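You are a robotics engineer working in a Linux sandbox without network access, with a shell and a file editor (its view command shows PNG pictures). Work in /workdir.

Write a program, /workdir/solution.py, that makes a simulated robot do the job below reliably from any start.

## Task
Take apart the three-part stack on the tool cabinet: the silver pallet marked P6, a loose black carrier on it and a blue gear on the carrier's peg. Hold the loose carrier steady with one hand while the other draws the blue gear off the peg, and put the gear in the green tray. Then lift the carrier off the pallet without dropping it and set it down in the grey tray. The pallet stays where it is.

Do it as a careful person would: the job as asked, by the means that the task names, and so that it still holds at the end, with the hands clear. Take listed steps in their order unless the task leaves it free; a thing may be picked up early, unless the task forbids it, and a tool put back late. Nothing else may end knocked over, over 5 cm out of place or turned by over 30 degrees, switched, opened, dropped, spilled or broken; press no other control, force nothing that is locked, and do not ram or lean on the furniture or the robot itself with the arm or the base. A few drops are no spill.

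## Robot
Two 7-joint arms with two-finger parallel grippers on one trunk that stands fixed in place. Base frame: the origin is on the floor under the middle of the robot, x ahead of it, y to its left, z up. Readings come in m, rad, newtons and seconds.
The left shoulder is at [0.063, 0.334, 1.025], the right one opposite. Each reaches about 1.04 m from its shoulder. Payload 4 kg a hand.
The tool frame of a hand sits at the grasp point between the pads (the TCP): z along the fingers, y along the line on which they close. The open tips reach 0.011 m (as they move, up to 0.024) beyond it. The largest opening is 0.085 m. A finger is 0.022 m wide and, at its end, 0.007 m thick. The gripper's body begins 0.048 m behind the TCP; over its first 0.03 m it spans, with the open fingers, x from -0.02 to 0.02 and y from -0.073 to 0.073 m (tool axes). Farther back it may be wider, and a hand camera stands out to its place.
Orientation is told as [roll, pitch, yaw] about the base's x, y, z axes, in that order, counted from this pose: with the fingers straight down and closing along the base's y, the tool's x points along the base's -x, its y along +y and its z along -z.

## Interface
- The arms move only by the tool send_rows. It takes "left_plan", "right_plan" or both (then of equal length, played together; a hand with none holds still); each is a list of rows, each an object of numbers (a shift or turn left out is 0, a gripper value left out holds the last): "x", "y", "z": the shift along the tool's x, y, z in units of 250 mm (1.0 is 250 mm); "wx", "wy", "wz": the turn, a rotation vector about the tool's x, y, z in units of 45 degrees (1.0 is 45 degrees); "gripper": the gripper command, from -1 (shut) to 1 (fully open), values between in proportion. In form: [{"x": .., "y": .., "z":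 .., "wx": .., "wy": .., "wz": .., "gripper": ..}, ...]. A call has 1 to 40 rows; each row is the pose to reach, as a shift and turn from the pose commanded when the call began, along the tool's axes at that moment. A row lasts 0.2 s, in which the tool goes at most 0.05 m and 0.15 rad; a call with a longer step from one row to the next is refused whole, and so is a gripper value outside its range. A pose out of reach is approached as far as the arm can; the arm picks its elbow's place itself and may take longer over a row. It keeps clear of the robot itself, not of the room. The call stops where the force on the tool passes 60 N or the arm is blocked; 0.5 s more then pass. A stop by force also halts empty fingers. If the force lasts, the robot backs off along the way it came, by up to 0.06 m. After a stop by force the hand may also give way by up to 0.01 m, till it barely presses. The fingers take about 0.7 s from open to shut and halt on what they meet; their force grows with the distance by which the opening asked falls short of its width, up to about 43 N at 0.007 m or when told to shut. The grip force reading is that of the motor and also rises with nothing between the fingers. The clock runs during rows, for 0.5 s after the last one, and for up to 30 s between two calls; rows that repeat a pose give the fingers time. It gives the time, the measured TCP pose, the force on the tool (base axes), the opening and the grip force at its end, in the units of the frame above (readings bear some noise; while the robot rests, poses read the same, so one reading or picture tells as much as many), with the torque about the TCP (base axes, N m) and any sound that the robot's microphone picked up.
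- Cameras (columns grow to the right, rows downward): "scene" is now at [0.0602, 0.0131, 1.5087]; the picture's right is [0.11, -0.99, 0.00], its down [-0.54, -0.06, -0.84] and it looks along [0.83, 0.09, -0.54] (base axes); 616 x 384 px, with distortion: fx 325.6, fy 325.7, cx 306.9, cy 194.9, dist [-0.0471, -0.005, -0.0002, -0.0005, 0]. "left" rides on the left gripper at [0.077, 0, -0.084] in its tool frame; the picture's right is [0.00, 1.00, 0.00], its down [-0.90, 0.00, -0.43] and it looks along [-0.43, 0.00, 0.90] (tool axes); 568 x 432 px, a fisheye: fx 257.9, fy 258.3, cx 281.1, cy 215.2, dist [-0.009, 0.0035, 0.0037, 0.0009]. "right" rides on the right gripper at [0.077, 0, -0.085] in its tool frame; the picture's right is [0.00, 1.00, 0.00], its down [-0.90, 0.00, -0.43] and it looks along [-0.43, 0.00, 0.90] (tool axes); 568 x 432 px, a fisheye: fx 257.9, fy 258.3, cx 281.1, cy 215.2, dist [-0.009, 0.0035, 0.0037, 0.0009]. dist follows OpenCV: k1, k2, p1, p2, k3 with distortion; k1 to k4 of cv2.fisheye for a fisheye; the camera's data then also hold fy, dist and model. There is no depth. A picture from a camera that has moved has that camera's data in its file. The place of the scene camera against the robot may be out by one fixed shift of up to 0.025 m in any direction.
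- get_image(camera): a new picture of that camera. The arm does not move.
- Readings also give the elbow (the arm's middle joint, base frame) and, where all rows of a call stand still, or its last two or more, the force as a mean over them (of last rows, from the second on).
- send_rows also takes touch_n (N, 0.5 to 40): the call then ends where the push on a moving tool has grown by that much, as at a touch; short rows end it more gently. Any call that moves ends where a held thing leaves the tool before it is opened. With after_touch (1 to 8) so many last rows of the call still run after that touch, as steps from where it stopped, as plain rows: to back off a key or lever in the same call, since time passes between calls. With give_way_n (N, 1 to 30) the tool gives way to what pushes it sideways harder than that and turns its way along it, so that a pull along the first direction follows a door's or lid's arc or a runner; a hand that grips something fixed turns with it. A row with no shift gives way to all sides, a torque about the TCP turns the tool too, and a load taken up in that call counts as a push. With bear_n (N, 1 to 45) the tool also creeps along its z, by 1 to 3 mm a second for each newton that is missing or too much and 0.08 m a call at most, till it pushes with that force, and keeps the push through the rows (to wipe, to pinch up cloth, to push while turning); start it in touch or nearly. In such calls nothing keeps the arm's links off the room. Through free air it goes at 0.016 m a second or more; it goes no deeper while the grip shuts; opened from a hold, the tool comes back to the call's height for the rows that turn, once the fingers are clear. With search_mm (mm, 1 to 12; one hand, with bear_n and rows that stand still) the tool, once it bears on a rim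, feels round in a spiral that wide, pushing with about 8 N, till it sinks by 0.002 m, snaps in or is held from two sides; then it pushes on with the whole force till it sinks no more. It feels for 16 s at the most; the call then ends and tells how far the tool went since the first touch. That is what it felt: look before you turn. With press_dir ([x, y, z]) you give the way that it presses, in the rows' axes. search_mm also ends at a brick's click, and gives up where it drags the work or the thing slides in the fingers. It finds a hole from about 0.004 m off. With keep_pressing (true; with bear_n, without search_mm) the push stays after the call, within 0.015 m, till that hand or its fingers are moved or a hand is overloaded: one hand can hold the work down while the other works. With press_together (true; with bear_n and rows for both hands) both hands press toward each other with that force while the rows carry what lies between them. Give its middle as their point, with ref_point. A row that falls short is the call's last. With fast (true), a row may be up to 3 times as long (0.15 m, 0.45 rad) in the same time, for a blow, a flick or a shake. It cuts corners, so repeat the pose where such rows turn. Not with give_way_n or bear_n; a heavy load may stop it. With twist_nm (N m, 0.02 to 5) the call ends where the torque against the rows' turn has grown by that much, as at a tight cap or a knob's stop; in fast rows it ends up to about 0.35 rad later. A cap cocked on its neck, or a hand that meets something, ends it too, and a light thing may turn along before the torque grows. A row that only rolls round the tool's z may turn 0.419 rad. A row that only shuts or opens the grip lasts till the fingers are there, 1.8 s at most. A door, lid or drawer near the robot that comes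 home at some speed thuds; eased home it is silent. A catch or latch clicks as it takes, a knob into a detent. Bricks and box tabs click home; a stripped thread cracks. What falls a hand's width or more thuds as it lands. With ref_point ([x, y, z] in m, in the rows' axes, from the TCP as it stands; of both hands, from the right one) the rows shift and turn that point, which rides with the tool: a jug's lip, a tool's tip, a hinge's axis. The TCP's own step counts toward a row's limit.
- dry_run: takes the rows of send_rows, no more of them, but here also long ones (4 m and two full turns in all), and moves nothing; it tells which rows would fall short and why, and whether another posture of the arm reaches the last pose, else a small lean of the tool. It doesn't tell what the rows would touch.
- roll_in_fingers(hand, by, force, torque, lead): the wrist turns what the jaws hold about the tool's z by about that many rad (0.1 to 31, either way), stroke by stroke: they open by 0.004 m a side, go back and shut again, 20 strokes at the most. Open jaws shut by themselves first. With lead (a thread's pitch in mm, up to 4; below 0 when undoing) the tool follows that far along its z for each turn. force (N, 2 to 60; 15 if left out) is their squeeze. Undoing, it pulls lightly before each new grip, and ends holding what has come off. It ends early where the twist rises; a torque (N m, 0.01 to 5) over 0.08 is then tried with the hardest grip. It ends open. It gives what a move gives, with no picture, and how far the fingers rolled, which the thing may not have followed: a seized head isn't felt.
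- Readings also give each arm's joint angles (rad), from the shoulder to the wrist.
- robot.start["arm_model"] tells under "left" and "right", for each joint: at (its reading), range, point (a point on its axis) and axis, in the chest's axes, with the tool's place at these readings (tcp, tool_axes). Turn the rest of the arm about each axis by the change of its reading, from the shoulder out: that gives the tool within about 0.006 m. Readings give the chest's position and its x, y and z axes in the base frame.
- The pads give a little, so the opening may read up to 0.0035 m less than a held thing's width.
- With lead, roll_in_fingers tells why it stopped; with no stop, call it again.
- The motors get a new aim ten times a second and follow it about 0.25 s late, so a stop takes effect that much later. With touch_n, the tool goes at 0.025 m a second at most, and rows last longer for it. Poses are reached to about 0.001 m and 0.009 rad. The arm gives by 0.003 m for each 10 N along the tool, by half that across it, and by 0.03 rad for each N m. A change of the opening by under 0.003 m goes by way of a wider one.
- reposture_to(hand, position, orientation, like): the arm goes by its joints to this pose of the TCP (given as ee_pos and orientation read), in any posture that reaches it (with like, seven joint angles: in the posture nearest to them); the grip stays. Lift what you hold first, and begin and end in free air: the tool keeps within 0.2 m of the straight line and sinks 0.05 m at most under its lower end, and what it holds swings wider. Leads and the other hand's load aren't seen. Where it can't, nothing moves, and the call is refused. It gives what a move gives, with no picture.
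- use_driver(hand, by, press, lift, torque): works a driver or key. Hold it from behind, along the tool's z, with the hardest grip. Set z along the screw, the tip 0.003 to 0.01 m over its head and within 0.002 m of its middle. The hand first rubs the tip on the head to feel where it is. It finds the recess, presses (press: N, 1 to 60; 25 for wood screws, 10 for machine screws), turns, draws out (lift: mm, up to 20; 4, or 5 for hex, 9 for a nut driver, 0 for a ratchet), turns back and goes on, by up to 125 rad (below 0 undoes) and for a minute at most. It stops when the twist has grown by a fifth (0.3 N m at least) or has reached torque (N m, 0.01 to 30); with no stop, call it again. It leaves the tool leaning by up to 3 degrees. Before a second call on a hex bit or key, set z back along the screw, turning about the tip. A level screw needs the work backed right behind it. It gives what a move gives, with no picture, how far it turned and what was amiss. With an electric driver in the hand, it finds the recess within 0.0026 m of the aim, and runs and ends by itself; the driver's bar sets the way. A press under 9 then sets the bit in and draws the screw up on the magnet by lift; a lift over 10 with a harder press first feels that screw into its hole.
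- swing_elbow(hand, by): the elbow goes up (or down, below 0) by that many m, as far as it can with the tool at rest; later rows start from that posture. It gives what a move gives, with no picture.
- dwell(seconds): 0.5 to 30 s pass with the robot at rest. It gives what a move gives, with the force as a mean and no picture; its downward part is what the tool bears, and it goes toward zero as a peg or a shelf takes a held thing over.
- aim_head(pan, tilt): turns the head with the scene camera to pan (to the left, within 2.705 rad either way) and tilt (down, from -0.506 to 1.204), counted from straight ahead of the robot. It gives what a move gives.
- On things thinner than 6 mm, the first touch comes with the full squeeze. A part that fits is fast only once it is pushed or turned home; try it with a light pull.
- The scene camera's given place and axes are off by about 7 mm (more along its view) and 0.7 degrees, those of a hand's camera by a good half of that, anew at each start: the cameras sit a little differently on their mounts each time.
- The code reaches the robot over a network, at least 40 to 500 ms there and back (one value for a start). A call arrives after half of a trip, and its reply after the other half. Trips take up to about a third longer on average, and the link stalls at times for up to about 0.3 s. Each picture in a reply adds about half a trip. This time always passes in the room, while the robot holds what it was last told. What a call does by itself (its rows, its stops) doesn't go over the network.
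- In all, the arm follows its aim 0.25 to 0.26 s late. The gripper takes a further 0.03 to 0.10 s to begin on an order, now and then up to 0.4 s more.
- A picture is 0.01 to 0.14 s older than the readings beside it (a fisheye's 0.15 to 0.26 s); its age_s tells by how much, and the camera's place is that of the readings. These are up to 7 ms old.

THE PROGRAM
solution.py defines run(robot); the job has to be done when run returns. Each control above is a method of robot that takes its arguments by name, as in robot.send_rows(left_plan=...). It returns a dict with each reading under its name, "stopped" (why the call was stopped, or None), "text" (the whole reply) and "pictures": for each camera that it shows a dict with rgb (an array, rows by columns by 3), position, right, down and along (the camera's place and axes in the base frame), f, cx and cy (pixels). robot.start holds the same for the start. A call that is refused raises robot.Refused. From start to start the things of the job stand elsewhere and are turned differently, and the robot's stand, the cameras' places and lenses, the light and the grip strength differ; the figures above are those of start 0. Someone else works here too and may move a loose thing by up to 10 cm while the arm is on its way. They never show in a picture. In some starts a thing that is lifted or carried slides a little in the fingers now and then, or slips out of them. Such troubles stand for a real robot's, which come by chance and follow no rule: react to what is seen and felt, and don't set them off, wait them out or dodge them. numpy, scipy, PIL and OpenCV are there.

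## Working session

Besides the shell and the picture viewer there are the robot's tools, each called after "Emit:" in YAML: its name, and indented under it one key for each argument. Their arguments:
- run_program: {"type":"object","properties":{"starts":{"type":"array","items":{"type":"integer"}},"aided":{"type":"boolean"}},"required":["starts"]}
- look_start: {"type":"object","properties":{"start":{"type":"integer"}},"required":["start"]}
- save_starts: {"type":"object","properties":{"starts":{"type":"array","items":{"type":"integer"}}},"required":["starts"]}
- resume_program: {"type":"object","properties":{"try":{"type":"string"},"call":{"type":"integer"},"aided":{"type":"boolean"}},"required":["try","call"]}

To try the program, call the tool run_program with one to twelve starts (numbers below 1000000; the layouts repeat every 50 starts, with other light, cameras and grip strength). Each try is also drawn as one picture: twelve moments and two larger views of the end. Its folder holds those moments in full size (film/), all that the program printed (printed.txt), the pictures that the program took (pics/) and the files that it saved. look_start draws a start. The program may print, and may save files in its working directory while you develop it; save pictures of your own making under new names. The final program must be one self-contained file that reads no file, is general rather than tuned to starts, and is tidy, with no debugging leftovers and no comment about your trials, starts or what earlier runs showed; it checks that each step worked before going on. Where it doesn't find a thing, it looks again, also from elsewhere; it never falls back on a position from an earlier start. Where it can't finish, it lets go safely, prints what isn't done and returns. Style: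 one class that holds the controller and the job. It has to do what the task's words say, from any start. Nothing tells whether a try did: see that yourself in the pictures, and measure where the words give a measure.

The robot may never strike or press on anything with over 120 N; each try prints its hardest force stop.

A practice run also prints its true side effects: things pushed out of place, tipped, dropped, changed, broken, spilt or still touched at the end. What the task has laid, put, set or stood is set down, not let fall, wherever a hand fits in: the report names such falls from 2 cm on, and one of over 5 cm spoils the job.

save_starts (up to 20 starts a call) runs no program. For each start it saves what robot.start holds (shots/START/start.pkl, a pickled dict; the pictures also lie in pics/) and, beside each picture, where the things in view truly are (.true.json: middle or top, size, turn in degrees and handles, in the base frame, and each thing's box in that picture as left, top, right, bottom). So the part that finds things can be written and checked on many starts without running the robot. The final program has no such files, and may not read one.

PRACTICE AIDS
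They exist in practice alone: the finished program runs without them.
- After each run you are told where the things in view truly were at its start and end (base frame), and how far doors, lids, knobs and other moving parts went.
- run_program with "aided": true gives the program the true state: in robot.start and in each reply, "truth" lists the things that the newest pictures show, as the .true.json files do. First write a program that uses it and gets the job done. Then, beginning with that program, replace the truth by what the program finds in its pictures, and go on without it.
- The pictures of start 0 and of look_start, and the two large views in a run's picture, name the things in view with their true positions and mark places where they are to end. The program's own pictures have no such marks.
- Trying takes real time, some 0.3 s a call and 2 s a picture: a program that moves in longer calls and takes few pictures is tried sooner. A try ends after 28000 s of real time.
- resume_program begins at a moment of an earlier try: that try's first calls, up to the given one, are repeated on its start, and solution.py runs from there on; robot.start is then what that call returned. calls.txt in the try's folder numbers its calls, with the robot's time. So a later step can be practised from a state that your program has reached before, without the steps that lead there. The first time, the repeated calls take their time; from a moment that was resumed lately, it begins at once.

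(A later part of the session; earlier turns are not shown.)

View /tmp/z.png

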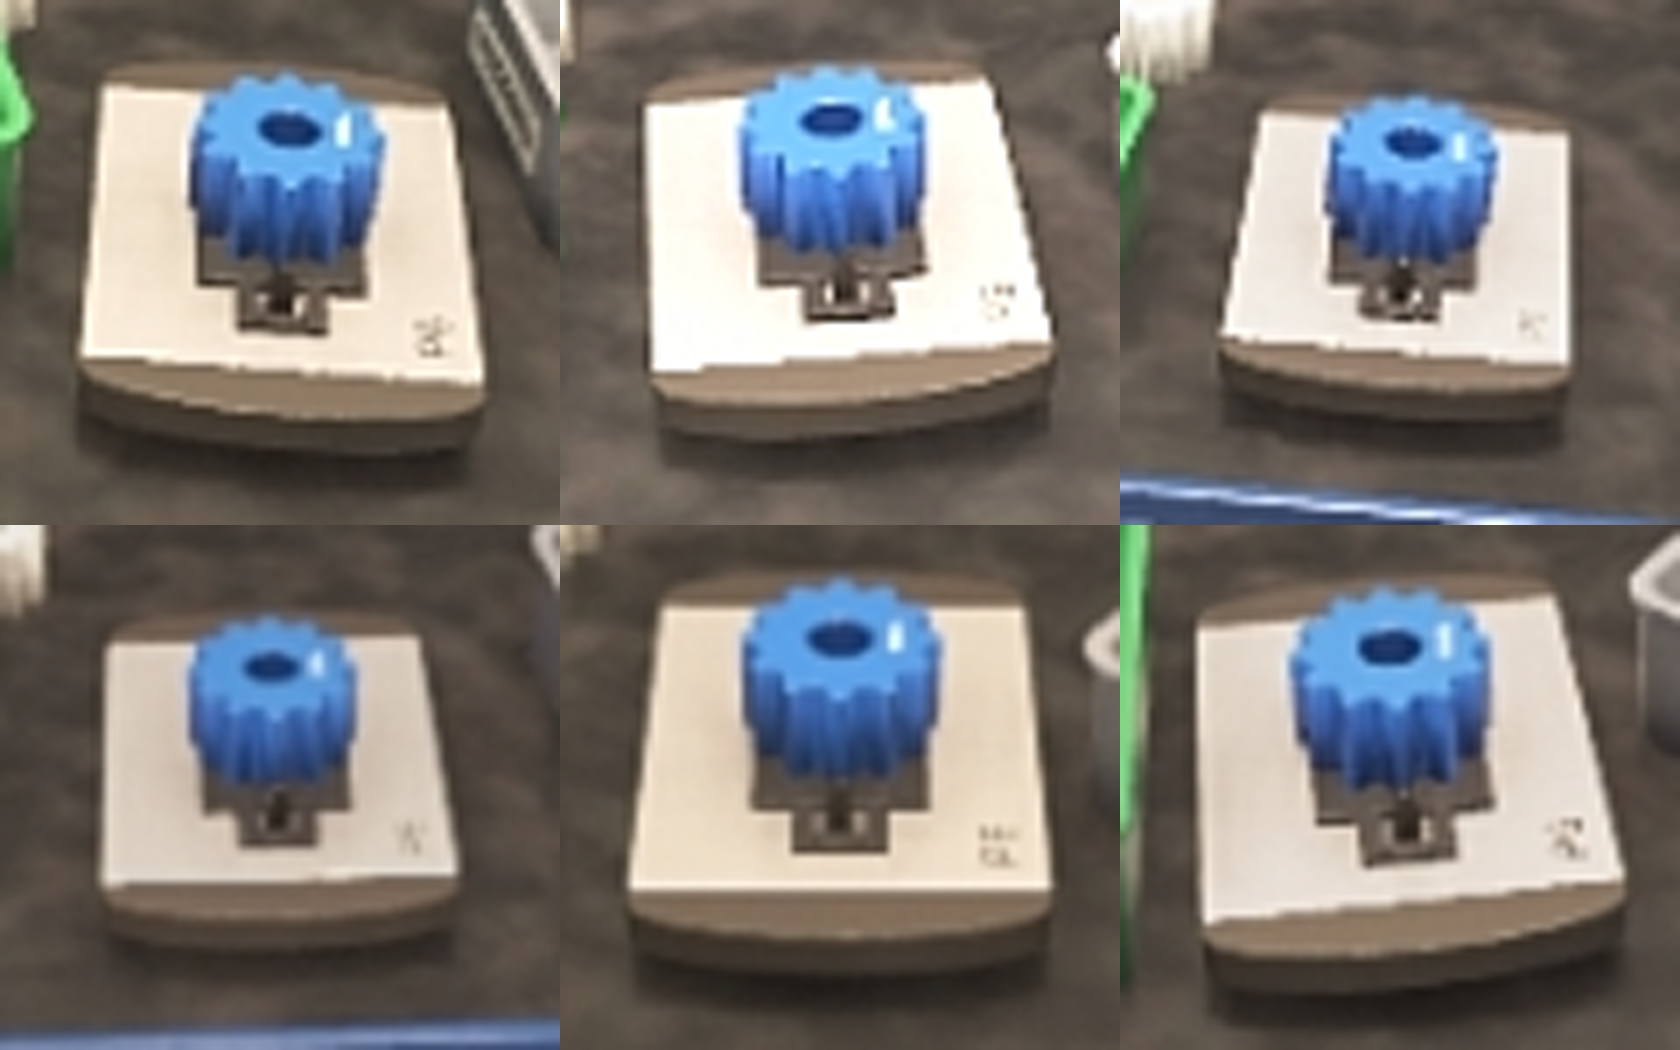

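```bash
mkdir -p /workdir/dev; cd /workdir; cat > dev/base.py <<'E'
import pickle
import numpy as np
import cv2
from scipy.spatial.transform import Rotation as Rot

R0 = np.diag([-1.0, 1.0, -1.0])
def rpy(r=0, p=0, y=0):
    return Rot.from_euler('xyz', [r, p, y]).as_matrix() @ R0

class Base:
    def __init__(self, robot):
        self.robot = robot
        self.state = dict(robot.start)
        self.shots = []
    def note(self, rep):
        self.state.update(rep)
        return rep
    def pose(self, h):
        return np.array(self.state[h + '_ee_pos'], float), rpy(*self.state[h + '_orientation'])
    def rows(self, h, way, grip=None, step=0.04, turn=0.12):
        p0, r0 = self.pose(h)
        out = []
        pa, ra = p0, r0
        for pb, rb in way:
            pb = np.array(pb, float)
            w = Rot.from_matrix(ra.T @ rb).as_rotvec()
            n = max(1, int(np.ceil(max(np.linalg.norm(pb - pa) / step, np.linalg.norm(w) / turn))))
            for i in range(1, n + 1):
                p = pa + (pb - pa) * i / n
                r = ra @ Rot.from_rotvec(w * i / n).as_matrix()
                d = r0.T @ (p - p0) / 0.25
                v = Rot.from_matrix(r0.T @ r).as_rotvec() / (np.pi / 4)
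                row = dict(zip(('x', 'y', 'z', 'wx', 'wy', 'wz'), map(float, [*d, *v])))
                if grip is not None:
                    row['gripper'] = float(grip)
                out.append(row)
            pa, ra = pb, rb
        return out
    def go(self, h, p, r=None, grip=None, step=0.04, turn=0.12, **kw):
        r = self.pose(h)[1] if r is None else r
        rep = self.note(self.robot.send_rows(**{h + '_plan': self.rows(h, [(p, r)], grip, step, turn)}, **kw))
        q, s = self.pose(h)
        print(h, 'go', np.round(p, 4), 'err', np.round((q - p) * 1000, 1), 'rot', np.round(Rot.from_matrix(s @ r.T).as_rotvec(), 3), 'F', rep[h + '_force'], 'T', rep[h + '_ft_torque'], 'w', rep[h + '_width'], rep[h + '_finger_force'], 'stop', rep['stopped'], 'j', rep[h + '_joint angles'], 't', rep['clock'], list(rep.get('pictures', {})))
        return rep
    def shot(self, c, tag=''):
        rep = self.note(self.robot.get_image(camera=c))
        self.shots.append((tag, c, rep['pictures'][c], {k: v for k, v in self.state.items() if k not in ('pictures', 'arm_model')}))
        return rep['pictures'][c]
    def save(self):
        pickle.dump(self.shots, open('shots.pkl', 'wb'))
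E
cat > dev/e1.py <<'E'

def run(robot):
    b = Base(robot)
    g = np.array([t for t in robot.start['truth'] if 'trial gear' in t['name']][0]['centre'])
    cam = np.array([0.077, 0, -0.084])
    along = np.array([-0.43, 0, 0.9028])
    def view(h, target, dist, r, tag):
        p = np.array(target) - r @ along * dist - r @ cam
        rep = b.go(h, p, r)
        b.shot(h, tag)
        return rep
    b.go('right', [0.40, -0.42, 1.2])
    rep = view('left', g, 0.30, rpy(0, 0, 0), 'a')
    print(rep['text'])
    view('left', g, 0.25, rpy(0, 0.44, 0), 'top')
    view('left', g, 0.18, rpy(0, 0.0, 0), 'near')
    view('left', g + [-0.04, 0, 0], 0.2, rpy(0, -0.5, 0), 'front')
    view('left', g, 0.25, rpy(0, 0, 0), 'b')
    view('left', g, 0.18, rpy(0, 0, -1.57), 'side')
    view('left', g, 0.2, rpy(0, -0.5, -1.57), 'side low')
    b.go('left', [0.6, 0.3, 1.25], rpy(0, 0, 0))
    b.go('left', [0.40, 0.42, 1.2], rpy(0, 0, 0))
    print(robot.aim_head(pan=0, tilt=0.6)['text'])
    b.shot('scene')
    b.save()
E
cat dev/base.py dev/e1.py > solution.py
```

```text
(no output)
```

Emit:
run_program:
  starts: [0]
  aided: true

```text
start 0: the program ran to its end; ended at 20 s after 19 calls; force stops 0; side effects: none; picture: runs/003_start0/film.png
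truly, at the start (base frame, m): gear carrier middle [0.717, -0.05, 1.01], turned 0.0 degrees; 12-tooth trial gear middle [0.717, -0.05, 1.02], turned 0.0 degrees; conveyor pallet middle [0.717, -0.05, 0.989], turned 0.0 degrees
truly, at the end (base frame, m): gear carrier middle [0.717, -0.05, 1.01], turned 0.0 degrees; 12-tooth trial gear middle [0.717, -0.05, 1.02], turned 0.0 degrees; good tray top [0.752, 0.159, 0.964], turned -73.0 degrees
truly, parts that move: top tool cabinet drawer slides from 0 (shut) to 375 (open) mm: 0 at the start, 0 to 0 on the way, 0 at the end; second tool cabinet drawer slides from 0 (shut) to 375 (open) mm: 0 at the start, 0 to 0 on the way, 0 at the end
est axes: [[1.0, -0.0001, 0.0], [0.0001, 1.0, 0.0], [0.0, 0.0, 1.0]]
head pan, tilt: [0.112, 0.576]
left go [ 0.7498 -0.05    1.1612] err [-259.9   96.4   51.3] rot [-0.005 -0.447  0.001] F [-0.5, -0.2, -0.2] T [-0.03, -0.02, 0.0] w 0.085 0.1 stop None j [0.553, 0.597, -0.093, 0.483, 0.058, 2.054, 2.539] t 4.0 []
left go [ 0.7166 -0.05    1.0985] err [-211.7   90.3  105.5] rot [-0.014 -0.007 -0.   ] F [0.6, -0.1, -0.4] T [-0.01, -0.01, 0.03] w 0.085 0.0 stop None j [0.569, 0.639, -0.007, 0.431, -0.005, 2.058, 2.566] t 4.8 []
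left go [ 0.6228 -0.05    1.1004] err [ 3.7 -0.2  1.6] rot [0.004 0.001 0.005] F [0.5, -0.9, -0.1] T [-0.03, 0.1, 0.02] w 0.085 0.1 stop None j [0.777, 0.641, 0.093, 0.892, 0.283, 1.239, 2.382] t 6.5 []
left go [ 0.6865 -0.05    1.1617] err [-39.6  -0.4 -39.4] rot [-0.002 -0.325 -0.002] F [-0.3, -0.6, -0.4] T [0.01, -0.02, -0.01] w 0.085 0.0 stop None j [0.663, 0.92, 0.037, 0.202, 0.164, 1.752, 2.552] t 7.8 []
left go [ 0.717  -0.0496  1.0985] err [-64.6  -0.1  20.6] rot [-0.237 -0.234  1.425] F [-0.2, 0.3, -0.2] T [0.02, 0.01, -0.05] w 0.085 0.1 stop None j [0.641, 0.986, 0.021, 0.059, 0.148, 1.831, 2.702] t 9.2 []
left go [0.717  0.0042 1.1004] err [-37.9 -30.    9.4] rot [0.097 0.069 0.808] F [0.0, 0.7, -0.2] T [-0.01, 0.03, -0.01] w 0.085 0.1 stop None j [0.246, 1.11, -1.951, 0.525, 1.655, 1.766, 3.061] t 12.9 []
left go [0.6  0.3  1.25] err [ 22.3 -96.7 -42.1] rot [-0.057 -0.117 -0.227] F [0.6, -1.0, 0.4] T [-0.01, 0.01, -0.01] w 0.085 0.1 stop None j [0.113, 0.749, -0.599, 0.258, 0.443, 2.044, 3.06] t 16.3 []
left go [0.4  0.42 1.2 ] err [-1.3  0.5  1. ] rot [ 0.    -0.004  0.   ] F [-0.8, -0.4, 0.4] T [0.01, 0.01, -0.01] w 0.085 0.2 stop None j [-1.196, 0.316, -1.365, 1.227, 0.319, 1.831, 3.067] t 18.6 []
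clock: 19.8
left_ee_pos: [0.3991, 0.4214, 1.2006]
left_orientation: [0.005, 0.002, 0.003]
left_force: [0.7, -0.1, 0.2]
left_ft_torque: [0.02, 0.02, -0.01]
left_width: 0.085
left_finger_force: 0.0
left_joint angles: [-1.182, 0.318, -1.356, 1.225, 0.326, 1.836, 3.061]
left_elbow: [0.0964, 0.4494, 1.4283]
right_ee_pos: [0.4005, -0.4207, 1.2005]
right_orientation: [0.0, 0.0, 0.0]
right_force: [0.0, -0.8, -0.1]
right_ft_torque: [-0.01, 0.01, 0.04]
right_width: 0.0854
right_finger_force: 0.1
right_joint angles: [-1.194, 0.365, -1.45, 1.222, 0.379, 1.854, 3.004]
right_elbow: [0.1016, -0.4683, 1.4226]
chest position: [-0.0001, -0.0002, 1.0248]
chest axes: [[1.0, 0.0, 0.0], [0.0, 1.0, 0.0], [0.0, 0.0, 1.0]]
head pan, tilt: [0.0, 0.602]
```

```bash
cd /workdir; ls runs/003_start0 runs/003_start0/pics; head -c 1500 runs/003_start0/printed.txt; cat runs/003_start0/calls.txt | head -30; cat > /tmp/m.py <<'E'
import pickle,sys,numpy as np,cv2
sh=pickle.load(open(sys.argv[1]+'/shots.pkl','rb'))
idx=[int(a) for a in sys.argv[2].split(',')] if len(sys.argv)>2 else range(len(sh))
ims=[]
for i in idx:
    tag,c,p,st=sh[i]
    im=np.zeros((432,616,3),np.uint8); r=p['rgb']; im[:r.shape[0],:r.shape[1]]=r
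    cv2.putText(im,f'{i} {c} {tag}',(5,20),0,0.6,(255,255,0),2); ims.append(im)
n=3 if len(ims)>4 else 2
while len(ims)%n: ims.append(np.zeros_like(ims[0]))
cv2.imwrite('/tmp/m.png',np.vstack([np.hstack(ims[i:i+n]) for i in range(0,len(ims),n)])[...,::-1])
E
python3 /tmp/m.py runs/003_start0 0,2,3,4,6,7
```

```text
runs/003_start0:
calls.txt
film
film.png
pics
printed.txt
shots.pkl
solution.py

runs/003_start0/pics:
000_left.json
000_left.png
000_right.json
000_right.png
000_scene.json
000_scene.png
003_left.json
003_left.png
005_left.json
005_left.png
007_left.json
007_left.png
010_left.json
010_left.png
012_left.json
012_left.png
014_left.json
014_left.png
017_left.json
017_left.png
022_scene.json
022_scene.png
right go [ 0.4  -0.42  1.2 ] err [ 0.5 -1.2  0.7] rot [0.005 0.    0.   ] F [0.5, 0.1, -1.1] T [-0.01, -0.01, -0.04] w 0.0854 0.0 stop None j [-1.197, 0.368, -1.452, 1.22, 0.375, 1.854, 3.005] t 1.6 []
left go [ 0.665  -0.05    1.2068] err [-178.6   97.     7. ] rot [-0.005 -0.005 -0.   ] F [0.6, -0.1, -0.7] T [0.0, 0.0, 0.02] w 0.085 0.2 stop None j [0.555, 0.588, -0.094, 0.496, 0.058, 2.054, 2.536] t 3.1 []
clock: 3.1
left_ee_pos: [0.4864, 0.047, 1.2138]
left_orientation: [-0.005, -0.005, 0.0]
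left_force: [0.6, -0.1, -0.7]
left_ft_torque: [0.0, 0.0, 0.02]
left_width: 0.085
left_finger_force: 0.2
left_joint angles: [0.555, 0.588, -0.094, 0.496, 0.058, 2.054, 2.536]
left_elbow: [0.2595, 0.2145, 1.3761]
left hand out of reach, approached as far as the arm can: row 4 (row 4: joint 6 at its end (1 is at the shoulder); short by 0.008 m and 0.017 rad)
right_ee_pos: [0.4005, -0.4209, 1.2006]
right_orientation: [0.0, 0.0, 0.0]
right_force: [0.3, -0.7, -0.1]
right_ft_torque: [0.02, -0.01, -0.01]
right_width: 0.0854
right_finger_force: 0.1
right_joint angles: [-1.194, 0.365, -1.45, 1.222, 0.379, 1.854, 3.004]
right_elbow: [0.103, -0.4667, 1.4194]
left joints allow a turn about the tool's z of: [0.524, -5.585]
chest position: [-0.0001, -0.0002, 1.0248]
chest axes: [[1.0, -0.0001, 0.0], [0.0001, 1.0, 0.0], [0.0, 0.0, 1.0]]
head pan, tilt: [0.112, 0.576]
left go [ 0.7498 -0.05    1.1612] err [-259.9   96.4   51.3] rot [-0.005 -0.447  0.001] F [-0.5, -0.2, -0.2] T [-0.03, -0.02, 0.0] w 0.1 1.6 s send_rows
2 3.1 s send_rows
3 3.2 s get_image
4 4.0 s send_rows
5 4.0 s get_image
6 4.8 s send_rows
7 4.9 s get_image
8 6.5 s send_rows
9 6.5 s get_image
10 7.8 s send_rows
11 7.9 s get_image
12 9.2 s send_rows
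13 9.2 s get_image
14 12.9 s send_rows
15 13.0 s get_image
16 16.3 s send_rows
17 18.6 s send_rows
18 19.8 s aim_head
19 19.8 s get_image
```

View /tmp/m.png

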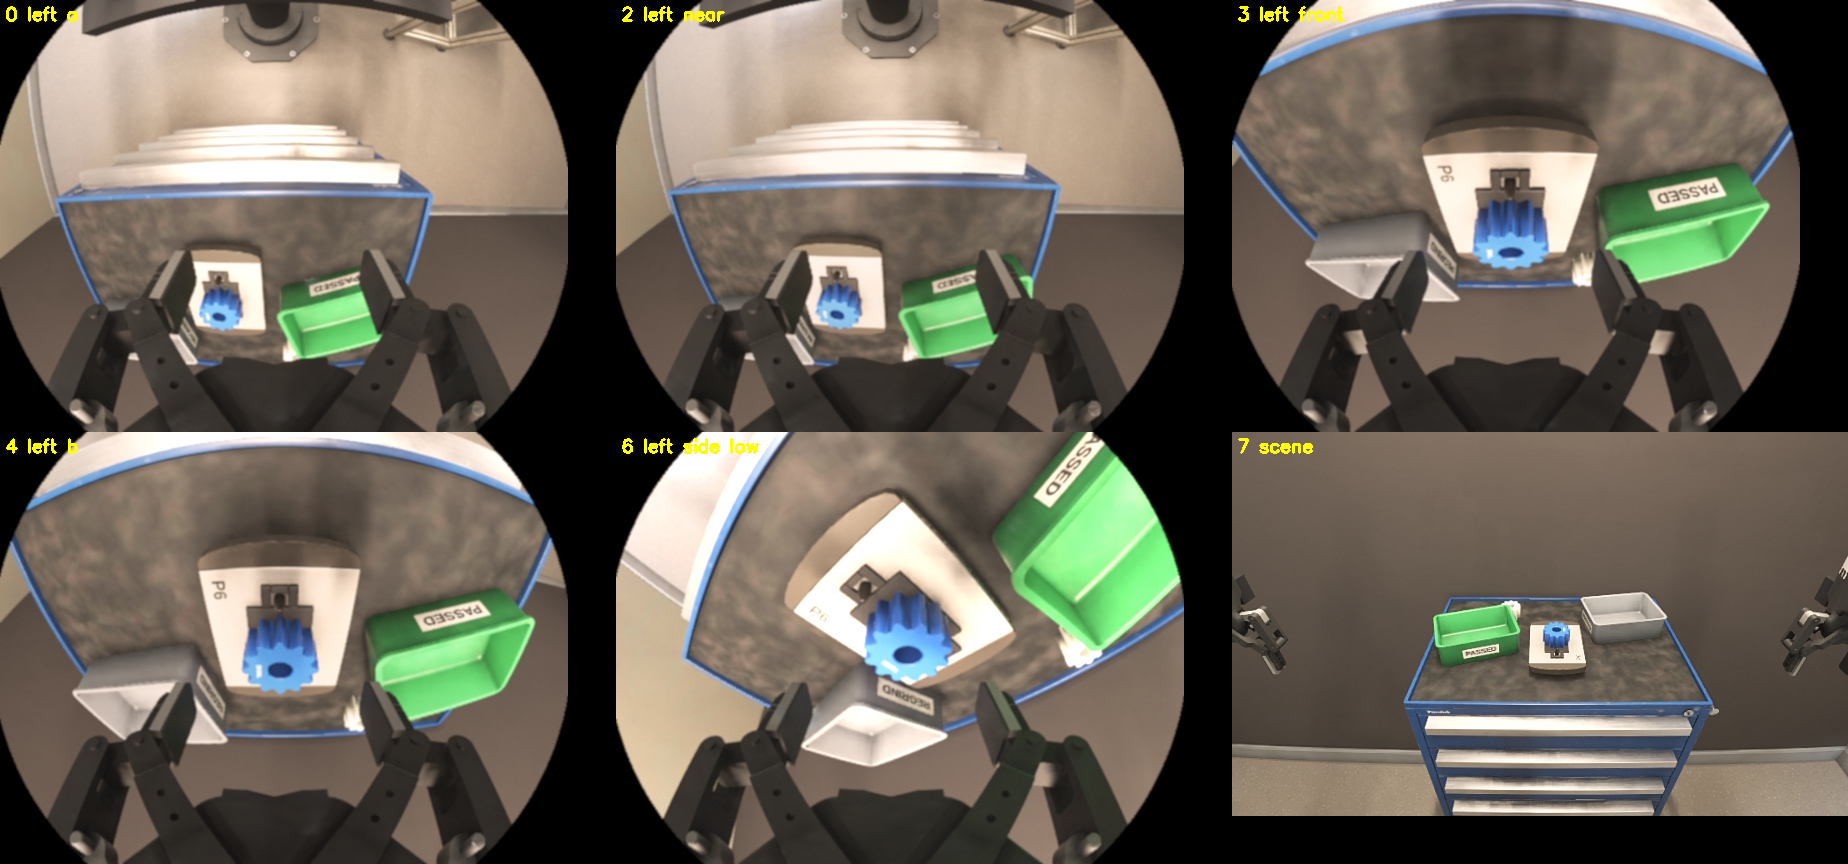

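```bash
cd /workdir; cat > dev/cam.py <<'E'
import numpy as np, cv2
def project(p, X):
    X=np.asarray(X,float)
    M=np.array([p['right'],p['down'],p['along']])
    c=(X-p['position'])@M.T
    k=p['dist']
    if p['model']=='fisheye':
        r=np.hypot(c[...,0],c[...,1])+1e-12
        t=np.arctan2(r,c[...,2]); t2=t*t
        s=t*(1+t2*(k[0]+t2*(k[1]+t2*(k[2]+t2*k[3]))))/r
        x,y=c[...,0]*s,c[...,1]*s
    else:
        x,y=c[...,0]/c[...,2],c[...,1]/c[...,2]
        r2=x*x+y*y; s=1+r2*(k[0]+r2*(k[1]+r2*k[4]))
        x,y=x*s+2*k[2]*x*y+k[3]*(r2+2*x*x), y*s+k[2]*(r2+2*y*y)+2*k[3]*x*y
    return np.stack([p['f']*x+p['cx'],p['fy']*y+p['cy']],-1)
def ortho(p,c,z,half,res):
    n=int(2*half/res)
    a=(np.arange(n)-n/2+.5)*res
    X,Y=np.meshgrid(c[0]-a,c[1]-a,indexing='ij')
    uv=project(p,np.stack([X,Y,np.full_like(X,z)],-1)).astype(np.float32)
    return cv2.remap(p['rgb'],uv[...,0],uv[...,1],cv2.INTER_CUBIC)
E
cat > /tmp/o.py <<'E'
import sys; sys.path.insert(0,'/workdir/dev')
from cam import *; import pickle
sh=pickle.load(open('/workdir/runs/003_start0/shots.pkl','rb'))
ims=[]
for i in (3,6):
    im=ortho(sh[i][2],(0.717,-0.05),1.002,0.11,0.00025)
    im=(255*(im/255.)**0.7).astype(np.uint8)
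    for k in range(0,880,40):
        cv2.line(im,(k,0),(k,12),(255,0,0)); cv2.line(im,(0,k),(12,k),(255,0,0))
    cv2.drawMarker(im,(440,440),(255,0,0))
    ims.append(im)
cv2.imwrite('/tmp/m.png',np.hstack(ims)[...,::-1])
E
python3 /tmp/o.py
```

```text
(no output)
```

View /tmp/m.png

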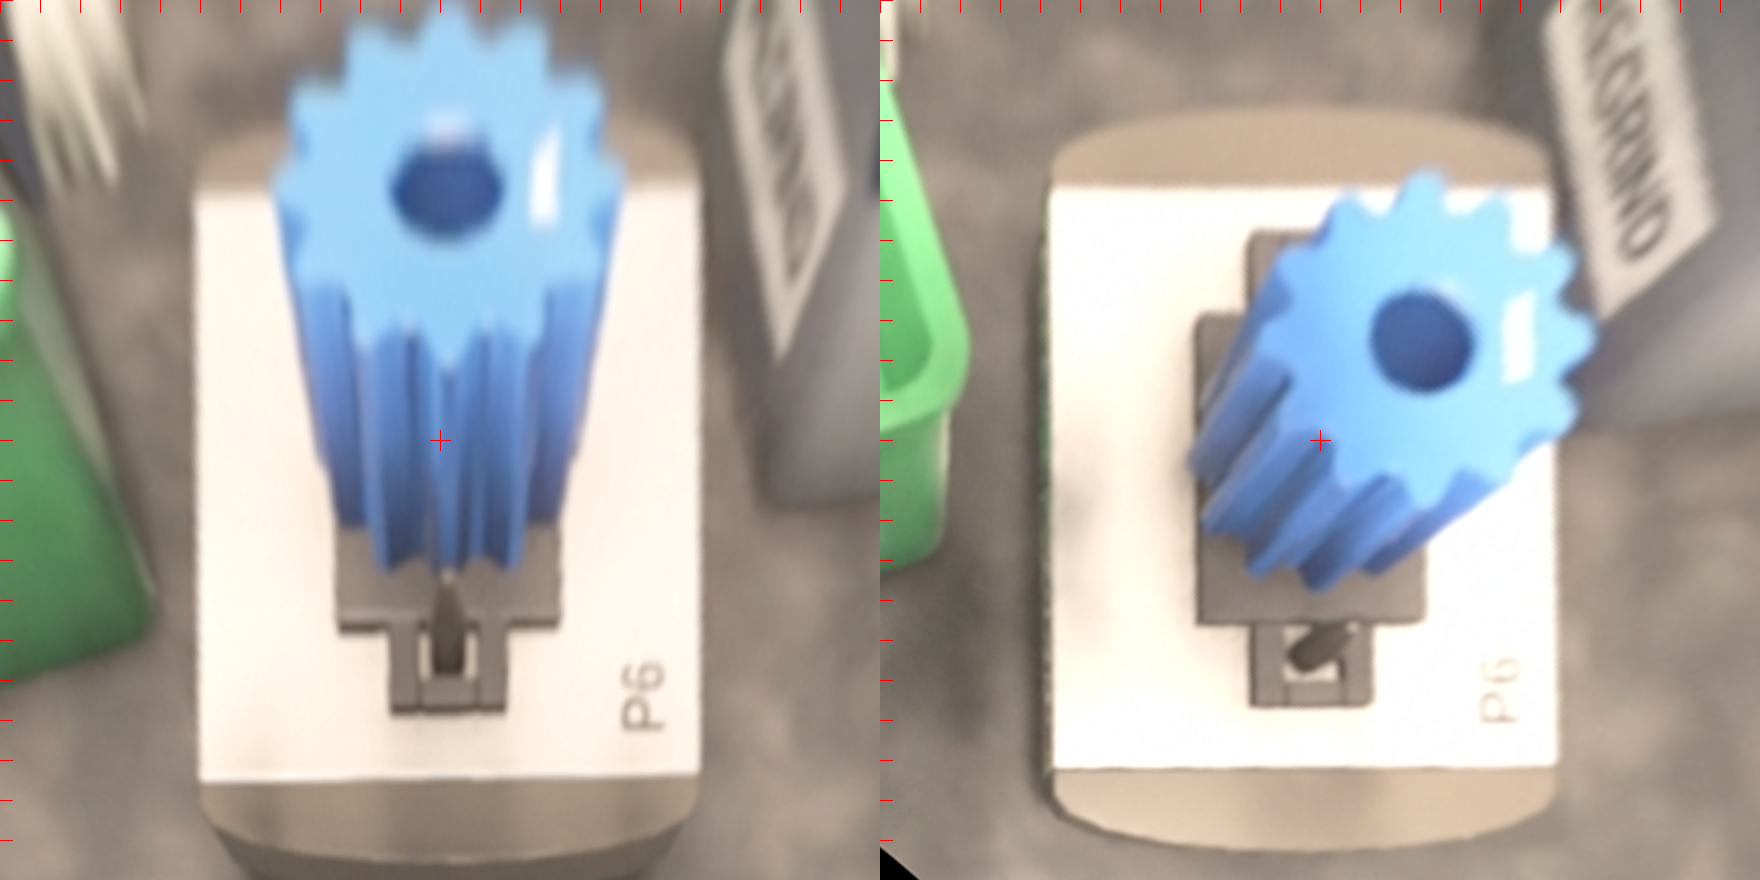

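```bash
cd /workdir; cat > dev/kin.py <<'E'
import numpy as np, pickle
from scipy.spatial.transform import Rotation as Rot
st=pickle.load(open('/workdir/shots/0/start.pkl','rb'))
AM=st['arm_model']; CH=np.array(st['chest position'])
def lean(az,th,up=True):
    z=np.array([np.sin(th)*np.cos(az),np.sin(th)*np.sin(az),-np.cos(th)])
    y=np.array([np.sin(az),-np.cos(az),0.])*(1 if up else -1)
    return np.column_stack([np.cross(y,z),y,z])
def fk(h,q):
    m=AM[h]; R=np.eye(3); t=np.zeros(3); pts=[]; ax=[]
    for p,a,d in zip(m['point'],m['axis'],np.array(q)-m['at']):
        p=np.array(p); a=np.array(a)
        pts.append(R@p+t+CH); ax.append(R@a)
        Q=Rot.from_rotvec(a*d).as_matrix()
        t=t+R@(p-Q@p); R=R@Q
    return R@np.array(m['tcp'])+t+CH, R@np.array(m['tool_axes']).T, np.array(pts), np.array(ax)
def ik(h,p,Rt,q0,it=100):
    q=np.array(q0,float); rg=np.array(AM[h]['range'])
    for i in range(it):
        t,R,pts,ax=fk(h,q)
        e=np.r_[p-t,0.3*Rot.from_matrix(Rt@R.T).as_rotvec()]
        if np.linalg.norm(e)<2e-4: break
        J=np.vstack([np.cross(ax,t-pts).T,0.3*ax.T])
        for k in range(3):
            dq=J.T@np.linalg.solve(J@J.T+1e-4*np.eye(6),e)
            bad=((q<=rg[:,0]+1e-6)&(dq<0))|((q>=rg[:,1]-1e-6)&(dq>0))
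            if not bad.any(): break
            J[:,bad]=0
        dq*=min(1,0.3/np.abs(dq).max())
        q=np.clip(q+dq,rg[:,0],rg[:,1])
    return q,np.linalg.norm(e)
E
cat > /tmp/k.py <<'E'
import sys; sys.path.insert(0,'/workdir/dev')
from kin import *
np.set_printoptions(precision=3,suppress=True)
for h in ('left','right'):
    P=np.array(AM[h]['point']); print(np.linalg.norm(np.diff(P,axis=0),axis=1))
print(fk('left',[0.777, 0.641, 0.093, 0.892, 0.283, 1.239, 2.382])[:2])
for g in [(0.717,-0.05),(0.822,-0.05),(0.85,0.08),(0.828,0.05),(0.735,0.05)]:
    s=''
    for az in (-15,-30,-45,-60,-75):
        for th in range(0,90,2):
            ok=True
            for z in (1.03,1.07):
                q,e=ik('left',np.array([*g,z]),lean(np.radians(az),np.radians(th)),[0.5,0.8,0,0.6,0,1.2,-0.6],40)
                ok&=e<1e-3 and q[3]>0.25 and q[5]<2.0
                if not ok: break
            if ok: break
        s+=f' az{az}:{th}'
    print(g,s)
E
python3 /tmp/k.py
```

```text
[0.129 0.21  0.211 0.209 0.106 0.168]
[0.129 0.21  0.21  0.209 0.106 0.167]
(array([ 0.626, -0.05 ,  1.102]), array([[-0.878, -0.005,  0.478],
       [-0.003,  1.   ,  0.006],
       [-0.478,  0.003, -0.878]]))
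(0.717, -0.05)  az-15:22 az-30:22 az-45:22 az-60:26 az-75:32
(0.822, -0.05)  az-15:38 az-30:38 az-45:40 az-60:46 az-75:62
(0.85, 0.08)  az-15:34 az-30:34 az-45:38 az-60:48 az-75:72
(0.828, 0.05)  az-15:32 az-30:32 az-45:36 az-60:42 az-75:60
(0.735, 0.05)  az-15:18 az-30:18 az-45:18 az-60:22 az-75:28
```

```bash
cd /workdir; python3 -c "
import pickle,numpy as np
L=[];R=[]
for s in range(30):
    d=pickle.load(open(f'shots/{s}/start.pkl','rb'))
    L.append(d['left_joint angles']);R.append(d['right_joint angles'])
    if s<12: print(s,d['left_joint angles'],d['right_joint angles'],d['left_orientation'])
print(np.min(L,0),np.max(L,0));print(np.min(R,0),np.max(R,0))
"
cat >> dev/base.py <<'E'

def lean(az, th, up=True):
    az, th = np.radians(az), np.radians(th)
    z = np.array([np.sin(th) * np.cos(az), np.sin(th) * np.sin(az), -np.cos(th)])
    y = np.array([np.sin(az), -np.cos(az), 0.]) * (1 if up else -1)
    return np.column_stack([np.cross(y, z), y, z])
def why(rep):
    return [l for l in rep['text'].split('\n') if not any(l.startswith(k) for k in ('clock', 'left_', 'right_', 'chest', 'head pan'))]
E
cat > dev/e2.py <<'E'

def run(robot):
    b = Base(robot)
    g = np.array([t for t in robot.start['truth'] if 'trial gear' in t['name']][0]['centre'])
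    for h, s in (('left', 1), ('right', -1)):
        b.go(h, [0.42, 0.36 * s, 1.2])
        b.go(h, [0.45, 0.36 * s, 1.2], rpy(0, 0, 1.5))
        print(why(b.go(h, [0.5, 0.36 * s, 1.2], rpy(0, 0, 3.0))))
        print(why(b.go(h, [0.6, 0.3 * s, 1.2], lean(-20 * s, 45))))
    b.shot('scene', 'parked'); b.shot('left'); b.shot('right')
    print(why(b.go('right', [0.6, -0.15, 1.2], lean(0, 80))))
    print(why(b.go('right', [g[0] - 0.08, g[1], 1.1], lean(0, 80))))
    b.shot('right', 'above')
    print(why(b.go('right', [g[0] - 0.1, g[1], 1.03], lean(0, 80), grip=0.1)))
    b.shot('right', 'near')
    print(why(b.go('right', [g[0] - 0.075, g[1], 1.015], lean(0, 80), grip=0.1, step=0.01)))
    b.shot('right', 'nearer')
    b.shot('scene', 'holder')
    print(why(b.go('left', [g[0] - 0.06, g[1] + 0.2, 1.15], lean(-80, 65))))
    b.shot('left', 'side view')
    print(why(b.go('left', [g[0] - 0.03, g[1] + 0.15, 1.15], lean(-45, 45))))
    b.shot('left', 'view')
    print(why(b.go('left', [g[0], g[1], 1.1], lean(-45, 45), step=0.01)))
    b.shot('left', 'above')
    b.shot('scene', 'above')
    print(why(b.go('left', [g[0], g[1], 1.04], lean(-45, 45), step=0.01, touch_n=4)))
    b.shot('left', 'down')
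    b.shot('right', 'down')
    b.shot('scene', 'down')
    b.save()
E
cat dev/base.py dev/e2.py > solution.py
```

```text
0 [0.59, 0.154, -0.031, 1.127, 0.005, 1.862, 2.52] [-0.686, 0.298, -1.354, 1.288, 0.298, 1.778, 2.546] [0.0, 0.0, 0.0]
1 [0.578, 0.07, 0.014, 1.339, -0.002, 1.733, 2.578] [0.527, 0.024, 0.002, 1.386, 0.0, 1.731, 2.616] [0.0, 0.0, 0.0]
2 [0.593, 0.033, 0.061, 1.377, -0.002, 1.731, 2.609] [0.456, 0.01, -0.058, 1.401, 0.0, 1.73, 2.628] [0.0, 0.0, 0.0]
3 [0.616, 0.169, -0.038, 1.222, 0.007, 1.749, 2.489] [-0.775, 0.288, -1.412, 1.311, 0.29, 1.773, 2.571] [0.0, 0.0, 0.0]
4 [0.695, 0.169, 0.059, 1.223, -0.01, 1.751, 2.505] [0.592, -0.002, 0.101, 1.304, 0.0, 1.84, 2.651] [0.0, 0.0, 0.0]
5 [0.525, 0.044, -0.017, 1.367, 0.0, 1.731, 2.599] [0.492, 0.056, -0.065, 1.354, 0.003, 1.733, 2.587] [0.0, 0.0, 0.0]
6 [0.464, -0.016, -0.024, 1.428, 0.0, 1.73, 2.651] [0.621, 0.173, -0.035, 1.218, 0.005, 1.751, 2.487] [0.0, 0.0, 0.0]
7 [0.396, 0.066, -0.176, 1.344, 0.012, 1.733, 2.571] [0.593, 0.106, -0.002, 1.299, 0.0, 1.738, 2.546] [0.0, 0.0, 0.0]
8 [0.513, 0.089, -0.075, 1.318, 0.007, 1.735, 2.555] [0.555, 0.03, 0.026, 1.382, 0.0, 1.731, 2.613] [0.0, 0.0, 0.0]
9 [0.531, 0.093, -0.059, 1.314, 0.005, 1.737, 2.553] [0.66, 0.197, -0.012, 1.187, 0.002, 1.756, 2.47] [0.0, 0.0, 0.0]
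10 [0.571, 0.058, 0.019, 1.353, -0.002, 1.733, 2.588] [0.553, 0.065, -0.005, 1.344, 0.0, 1.733, 2.581] [0.0, 0.0, 0.0]
11 [0.522, 0.173, -0.159, 1.222, 0.028, 1.749, 2.468] [-0.693, 0.29, -1.346, 1.29, 0.288, 1.775, 2.557] [0.0, 0.0, 0.0]
[ 0.396 -0.023 -0.237  1.127 -0.01   1.73   2.457] [0.695 0.201 0.194 1.435 0.042 1.862 2.658]
[-0.775 -0.021 -1.412  1.187 -0.003  1.73   2.47 ] [0.661 0.298 0.101 1.431 0.298 1.84  2.655]
```

Emit:
run_program:
  starts: [0]
  aided: true

```text
start 0: the program ran to its end; ended at 33 s after 30 calls; force stops 0; side effects: none; picture: runs/004_start0/film.png
truly, at the start (base frame, m): gear carrier middle [0.717, -0.05, 1.01], turned 0.0 degrees; 12-tooth trial gear middle [0.717, -0.05, 1.02], turned 0.0 degrees; conveyor pallet middle [0.717, -0.05, 0.989], turned 0.0 degrees
truly, at the end (base frame, m): gear carrier middle [0.717, -0.05, 1.01], turned 0.0 degrees; 12-tooth trial gear middle [0.717, -0.05, 1.02], turned 0.0 degrees; regrind tray top [0.836, -0.24, 0.964], turned -170.0 degrees; conveyor pallet middle [0.717, -0.05, 0.989], turned 0.0 degrees; top tool cabinet drawer middle [0.659, -0.05, 0.852], slid to 0.0 (shut 0.0, open 0.375); passed-parts tray middle [0.752, 0.159, 0.995], turned -73.0 degrees; regrind tray middle [0.836, -0.24, 0.995], turned -170.0 degrees; 10-tooth gear middle [0.897, 0.08, 0.978], turned 0.0 degrees; second tool cabinet drawer middle [0.659, -0.05, 0.726], slid to 0.0 (shut 0.0, open 0.375); third tool cabinet drawer middle [0.659, -0.05, 0.599], slid to 0.0 (shut 0.0, open 0.375)
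truly, parts that move: top tool cabinet drawer slides from 0 (shut) to 375 (open) mm: 0 at the start, 0 to 0 on the way, 0 at the end; second tool cabinet drawer slides from 0 (shut) to 375 (open) mm: 0 at the start, 0 to 0 on the way, 0 at the end; third tool cabinet drawer slides from 0 (shut) to 375 (open) mm: 0 at the start, 0 to 0 on the way, 0 at the end
houlder); short by 0.01 m and 0.105 rad)', "right joints allow a turn about the tool's z of: [6.283, 0.0]"]
right go [ 0.637 -0.05   1.1  ] err [-201.2 -297.8   92.3] rot [ 1.661  0.497 -1.941] F [0.0, 0.8, -0.6] T [-0.05, -0.02, -0.02] w 0.0854 0.1 stop None j [-0.819, 0.682, -1.892, 1.223, 0.805, 2.047, 3.06] t 17.8 []
['right hand out of reach, approached as far as the arm can: row 1 (row 1: joint 6, 7 at its end (1 is at the shoulder); short by 0.008 m and 0.052 rad)', "right joints allow a turn about the tool's z of: [6.283, 0.0]"]
right go [ 0.617 -0.05   1.03 ] err [-178.2 -289.2  157.7] rot [ 1.629  0.491 -1.896] F [-0.6, -0.2, 0.1] T [-0.02, 0.03, -0.01] w 0.0469 0.1 stop None j [-0.778, 0.689, -1.901, 1.248, 0.84, 2.049, 3.06] t 19.1 []
['right hand out of reach, approached as far as the arm can: row 1 (row 1: joint 6, 7 at its end (1 is at the shoulder); short by 0.009 m and 0.07 rad)', "right joints allow a turn about the tool's z of: [6.283, 0.0]"]
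right go [ 0.642 -0.05   1.015] err [-198.7 -281.7  166.7] rot [ 1.594  0.473 -1.845] F [0.4, -0.4, -0.1] T [-0.02, -0.01, 0.02] w 0.0469 0.1 stop None j [-0.74, 0.695, -1.902, 1.279, 0.881, 2.047, 3.061] t 20.2 []
['right hand out of reach, approached as far as the arm can: row 2 (row 2: joint 6, 7 at its end (1 is at the shoulder); short by 0.009 m and 0.07 rad)', "right joints allow a turn about the tool's z of: [6.283, 0.0]"]
left go [0.657 0.15  1.15 ] err [ 2.   0.2 -1.6] rot [-0.003  0.001 -0.005] F [0.1, 0.5, -0.4] T [0.02, -0.02, -0.03] w 0.085 0.1 stop None j [-0.492, 0.747, -0.661, 1.155, -0.737, 1.232, 1.632] t 23.2 []
["left joints allow a turn about the tool's z of: [2.443, -4.887]"]
left go [0.687 0.1   1.15 ] err [-1.  -0.3 -1.2] rot [ 0.001 -0.004  0.003] F [-0.1, -0.1, -0.2] T [0.0, 0.0, 0.02] w 0.085 0.0 stop None j [0.024, 0.414, -0.213, 1.306, -0.452, 0.798, 0.805] t 25.2 []
["left joints allow a turn about the tool's z of: [3.142, -4.189]"]
left go [ 0.717 -0.05   1.1  ] err [ 0.4  0.7 -0.4] rot [ 0.005 -0.004  0.003] F [-0.4, 0.1, 1.2] T [0.0, 0.0, 0.01] w 0.085 0.1 stop None j [0.365, 0.613, -0.108, 1.126, -0.291, 0.677, 0.513] t 29.3 []
["left joints allow a turn about the tool's z of: [3.316, -4.014]"]
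left go [ 0.717 -0.05   1.04 ] err [-0.8 -0.1  0.4] rot [-0.002  0.005 -0.003] F [0.5, 0.7, -0.2] T [-0.01, -0.02, -0.02] w 0.085 0.0 stop None j [0.328, 0.654, -0.166, 1.248, -0.319, 0.525, 0.583] t 32.7 []
["left joints allow a turn about the tool's z of: [3.316, -4.014]"]
```

```bash
cd /workdir; sed -i 's/rpy(0, 0, 1.5)/rpy(0, 0, 1.5 * s)/; s/rpy(0, 0, 3.0)/rpy(0, 0, 3.0 * s)/' dev/e2.py; sed -i "s/'head pan'))\]/'head pan', 'left joints allow', 'right joints allow'))]/" dev/base.py; cat dev/base.py dev/e2.py > solution.py
```

```text
(no output)
```

Emit:
run_program:
  starts: [0]
  aided: true

```text
start 0: the program ran to its end; ended at 40 s after 30 calls; force stops 0; side effects: none; picture: runs/005_start0/film.png
truly, at the start (base frame, m): gear carrier middle [0.717, -0.05, 1.01], turned 0.0 degrees; 12-tooth trial gear middle [0.717, -0.05, 1.02], turned 0.0 degrees; conveyor pallet middle [0.717, -0.05, 0.989], turned 0.0 degrees
truly, at the end (base frame, m): gear carrier middle [0.717, -0.05, 1.01], turned 0.0 degrees; 12-tooth trial gear middle [0.717, -0.05, 1.02], turned 0.0 degrees; regrind tray top [0.836, -0.24, 0.964], turned -170.0 degrees; conveyor pallet middle [0.717, -0.05, 0.989], turned 0.0 degrees; top tool cabinet drawer middle [0.659, -0.05, 0.852], slid to 0.0 (shut 0.0, open 0.375); passed-parts tray middle [0.752, 0.159, 0.995], turned -73.0 degrees; 10-tooth gear middle [0.897, 0.08, 0.978], turned 0.0 degrees; regrind tray middle [0.836, -0.24, 0.995], turned -170.0 degrees; second tool cabinet drawer middle [0.659, -0.05, 0.726], slid to 0.0 (shut 0.0, open 0.375); third tool cabinet drawer middle [0.659, -0.05, 0.599], slid to 0.0 (shut 0.0, open 0.375)
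truly, parts that move: top tool cabinet drawer slides from 0 (shut) to 375 (open) mm: 0 at the start, 0 to 0 on the way, 0 at the end; second tool cabinet drawer slides from 0 (shut) to 375 (open) mm: 0 at the start, 0 to 0 on the way, 0 at the end; third tool cabinet drawer slides from 0 (shut) to 375 (open) mm: 0 at the start, 0 to 0 on the way, 0 at the end
[]
[]
right go [ 0.42 -0.36  1.2 ] err [ 1.7 -0.2  1.3] rot [0.004 0.    0.   ] F [-0.1, 0.7, -0.2] T [0.01, 0.02, -0.03] w 0.0854 0.0 stop None j [-0.956, 0.368, -1.377, 1.19, 0.374, 1.855, 2.845] t 12.4 []
right go [ 0.45 -0.36  1.2 ] err [-2.4  0.1 -1.3] rot [-0.002 -0.    -0.001] F [0.4, -0.1, -0.4] T [-0.01, -0.05, 0.04] w 0.0854 0.0 stop None j [-0.681, 0.302, -0.918, 1.124, 0.248, 1.824, 1.489] t 15.6 []
right go [ 0.5  -0.36  1.2 ] err [ 0.8  0.  -0.4] rot [ 0.002  0.002 -0.   ] F [-0.3, 0.3, 0.2] T [0.0, -0.04, 0.0] w 0.0854 0.1 stop None j [-0.384, 0.393, -0.579, 0.93, 0.218, 1.873, 0.047] t 18.8 []
[]
right go [ 0.6 -0.3  1.2] err [-0.4 -0.7 -0.5] rot [-0.003  0.    -0.003] F [-0.7, -0.2, -0.1] T [0.01, -0.06, 0.02] w 0.0854 0.0 stop None j [-0.754, 0.094, -0.681, 1.58, -0.353, 0.794, 0.602] t 20.8 []
[]
right go [ 0.6  -0.15  1.2 ] err [0.1 2.3 1.8] rot [0.003 0.    0.005] F [-0.1, -0.6, 0.3] T [-0.02, 0.0, -0.01] w 0.0854 0.1 stop None j [-1.401, -0.463, -1.6, 2.077, -0.339, -0.291, -0.168] t 23.4 []
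[]
right go [ 0.637 -0.05   1.1  ] err [-2.6 -1.5 -2.7] rot [-0.002 -0.002 -0.001] F [0.3, -0.2, -0.3] T [0.02, 0.05, -0.01] w 0.0854 0.0 stop None j [-1.609, -0.824, -1.894, 1.974, -0.508, -0.354, -0.36] t 24.9 []
[]
right go [ 0.617 -0.05   1.03 ] err [ 2.  0. -1.] rot [-0.002 -0.002 -0.   ] F [-0.6, 0.3, 0.8] T [0.01, 0.01, 0.02] w 0.0472 0.0 stop None j [-1.635, -0.942, -2.0, 2.059, -0.545, -0.501, -0.464] t 26.1 []
[]
right go [ 0.642 -0.05   1.015] err [0.9 0.3 2. ] rot [-0.003 -0.002 -0.002] F [0.3, 0.1, 0.7] T [-0.03, -0.02, -0.02] w 0.0472 0.1 stop None j [-1.716, -0.965, -2.054, 2.011, -0.538, -0.522, -0.466] t 27.4 []
[]
left go [0.657 0.15  1.15 ] err [ 1.8  0.8 -1. ] rot [-0.    -0.001 -0.004] F [0.1, 0.5, 0.1] T [0.0, -0.01, -0.02] w 0.085 0.0 stop None j [-0.494, 0.744, -0.663, 1.159, -0.735, 1.229, 1.632] t 30.3 []
[]
left go [0.687 0.1   1.15 ] err [-0.7 -0.6 -0.6] rot [-0.005  0.002 -0.001] F [-0.3, 1.0, -0.3] T [0.02, 0.04, -0.01] w 0.085 0.0 stop None j [0.017, 0.419, -0.216, 1.297, -0.461, 0.812, 0.812] t 32.4 []
[]
left go [ 0.717 -0.05   1.1  ] err [ 1.4  1.1 -1.8] rot [0.006 0.004 0.007] F [0.6, -0.3, -0.2] T [-0.02, -0.02, 0.01] w 0.085 0.1 stop None j [0.368, 0.616, -0.103, 1.119, -0.291, 0.686, 0.508] t 36.4 []
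[]
left go [ 0.717 -0.05   1.04 ] err [ 0.  -0.2  0.2] rot [ 0.001 -0.    -0.001] F [-0.8, -0.6, -0.6] T [0.01, -0.01, 0.0] w 0.085 0.1 stop None j [0.333, 0.654, -0.161, 1.251, -0.319, 0.517, 0.581] t 39.5 []
[]
```

```bash
cd /workdir; d=$(ls -d runs/*| tail -1); python3 /tmp/m.py $d 0,5,6,7,8,10,11,12,13
```

```text
(no output)
```

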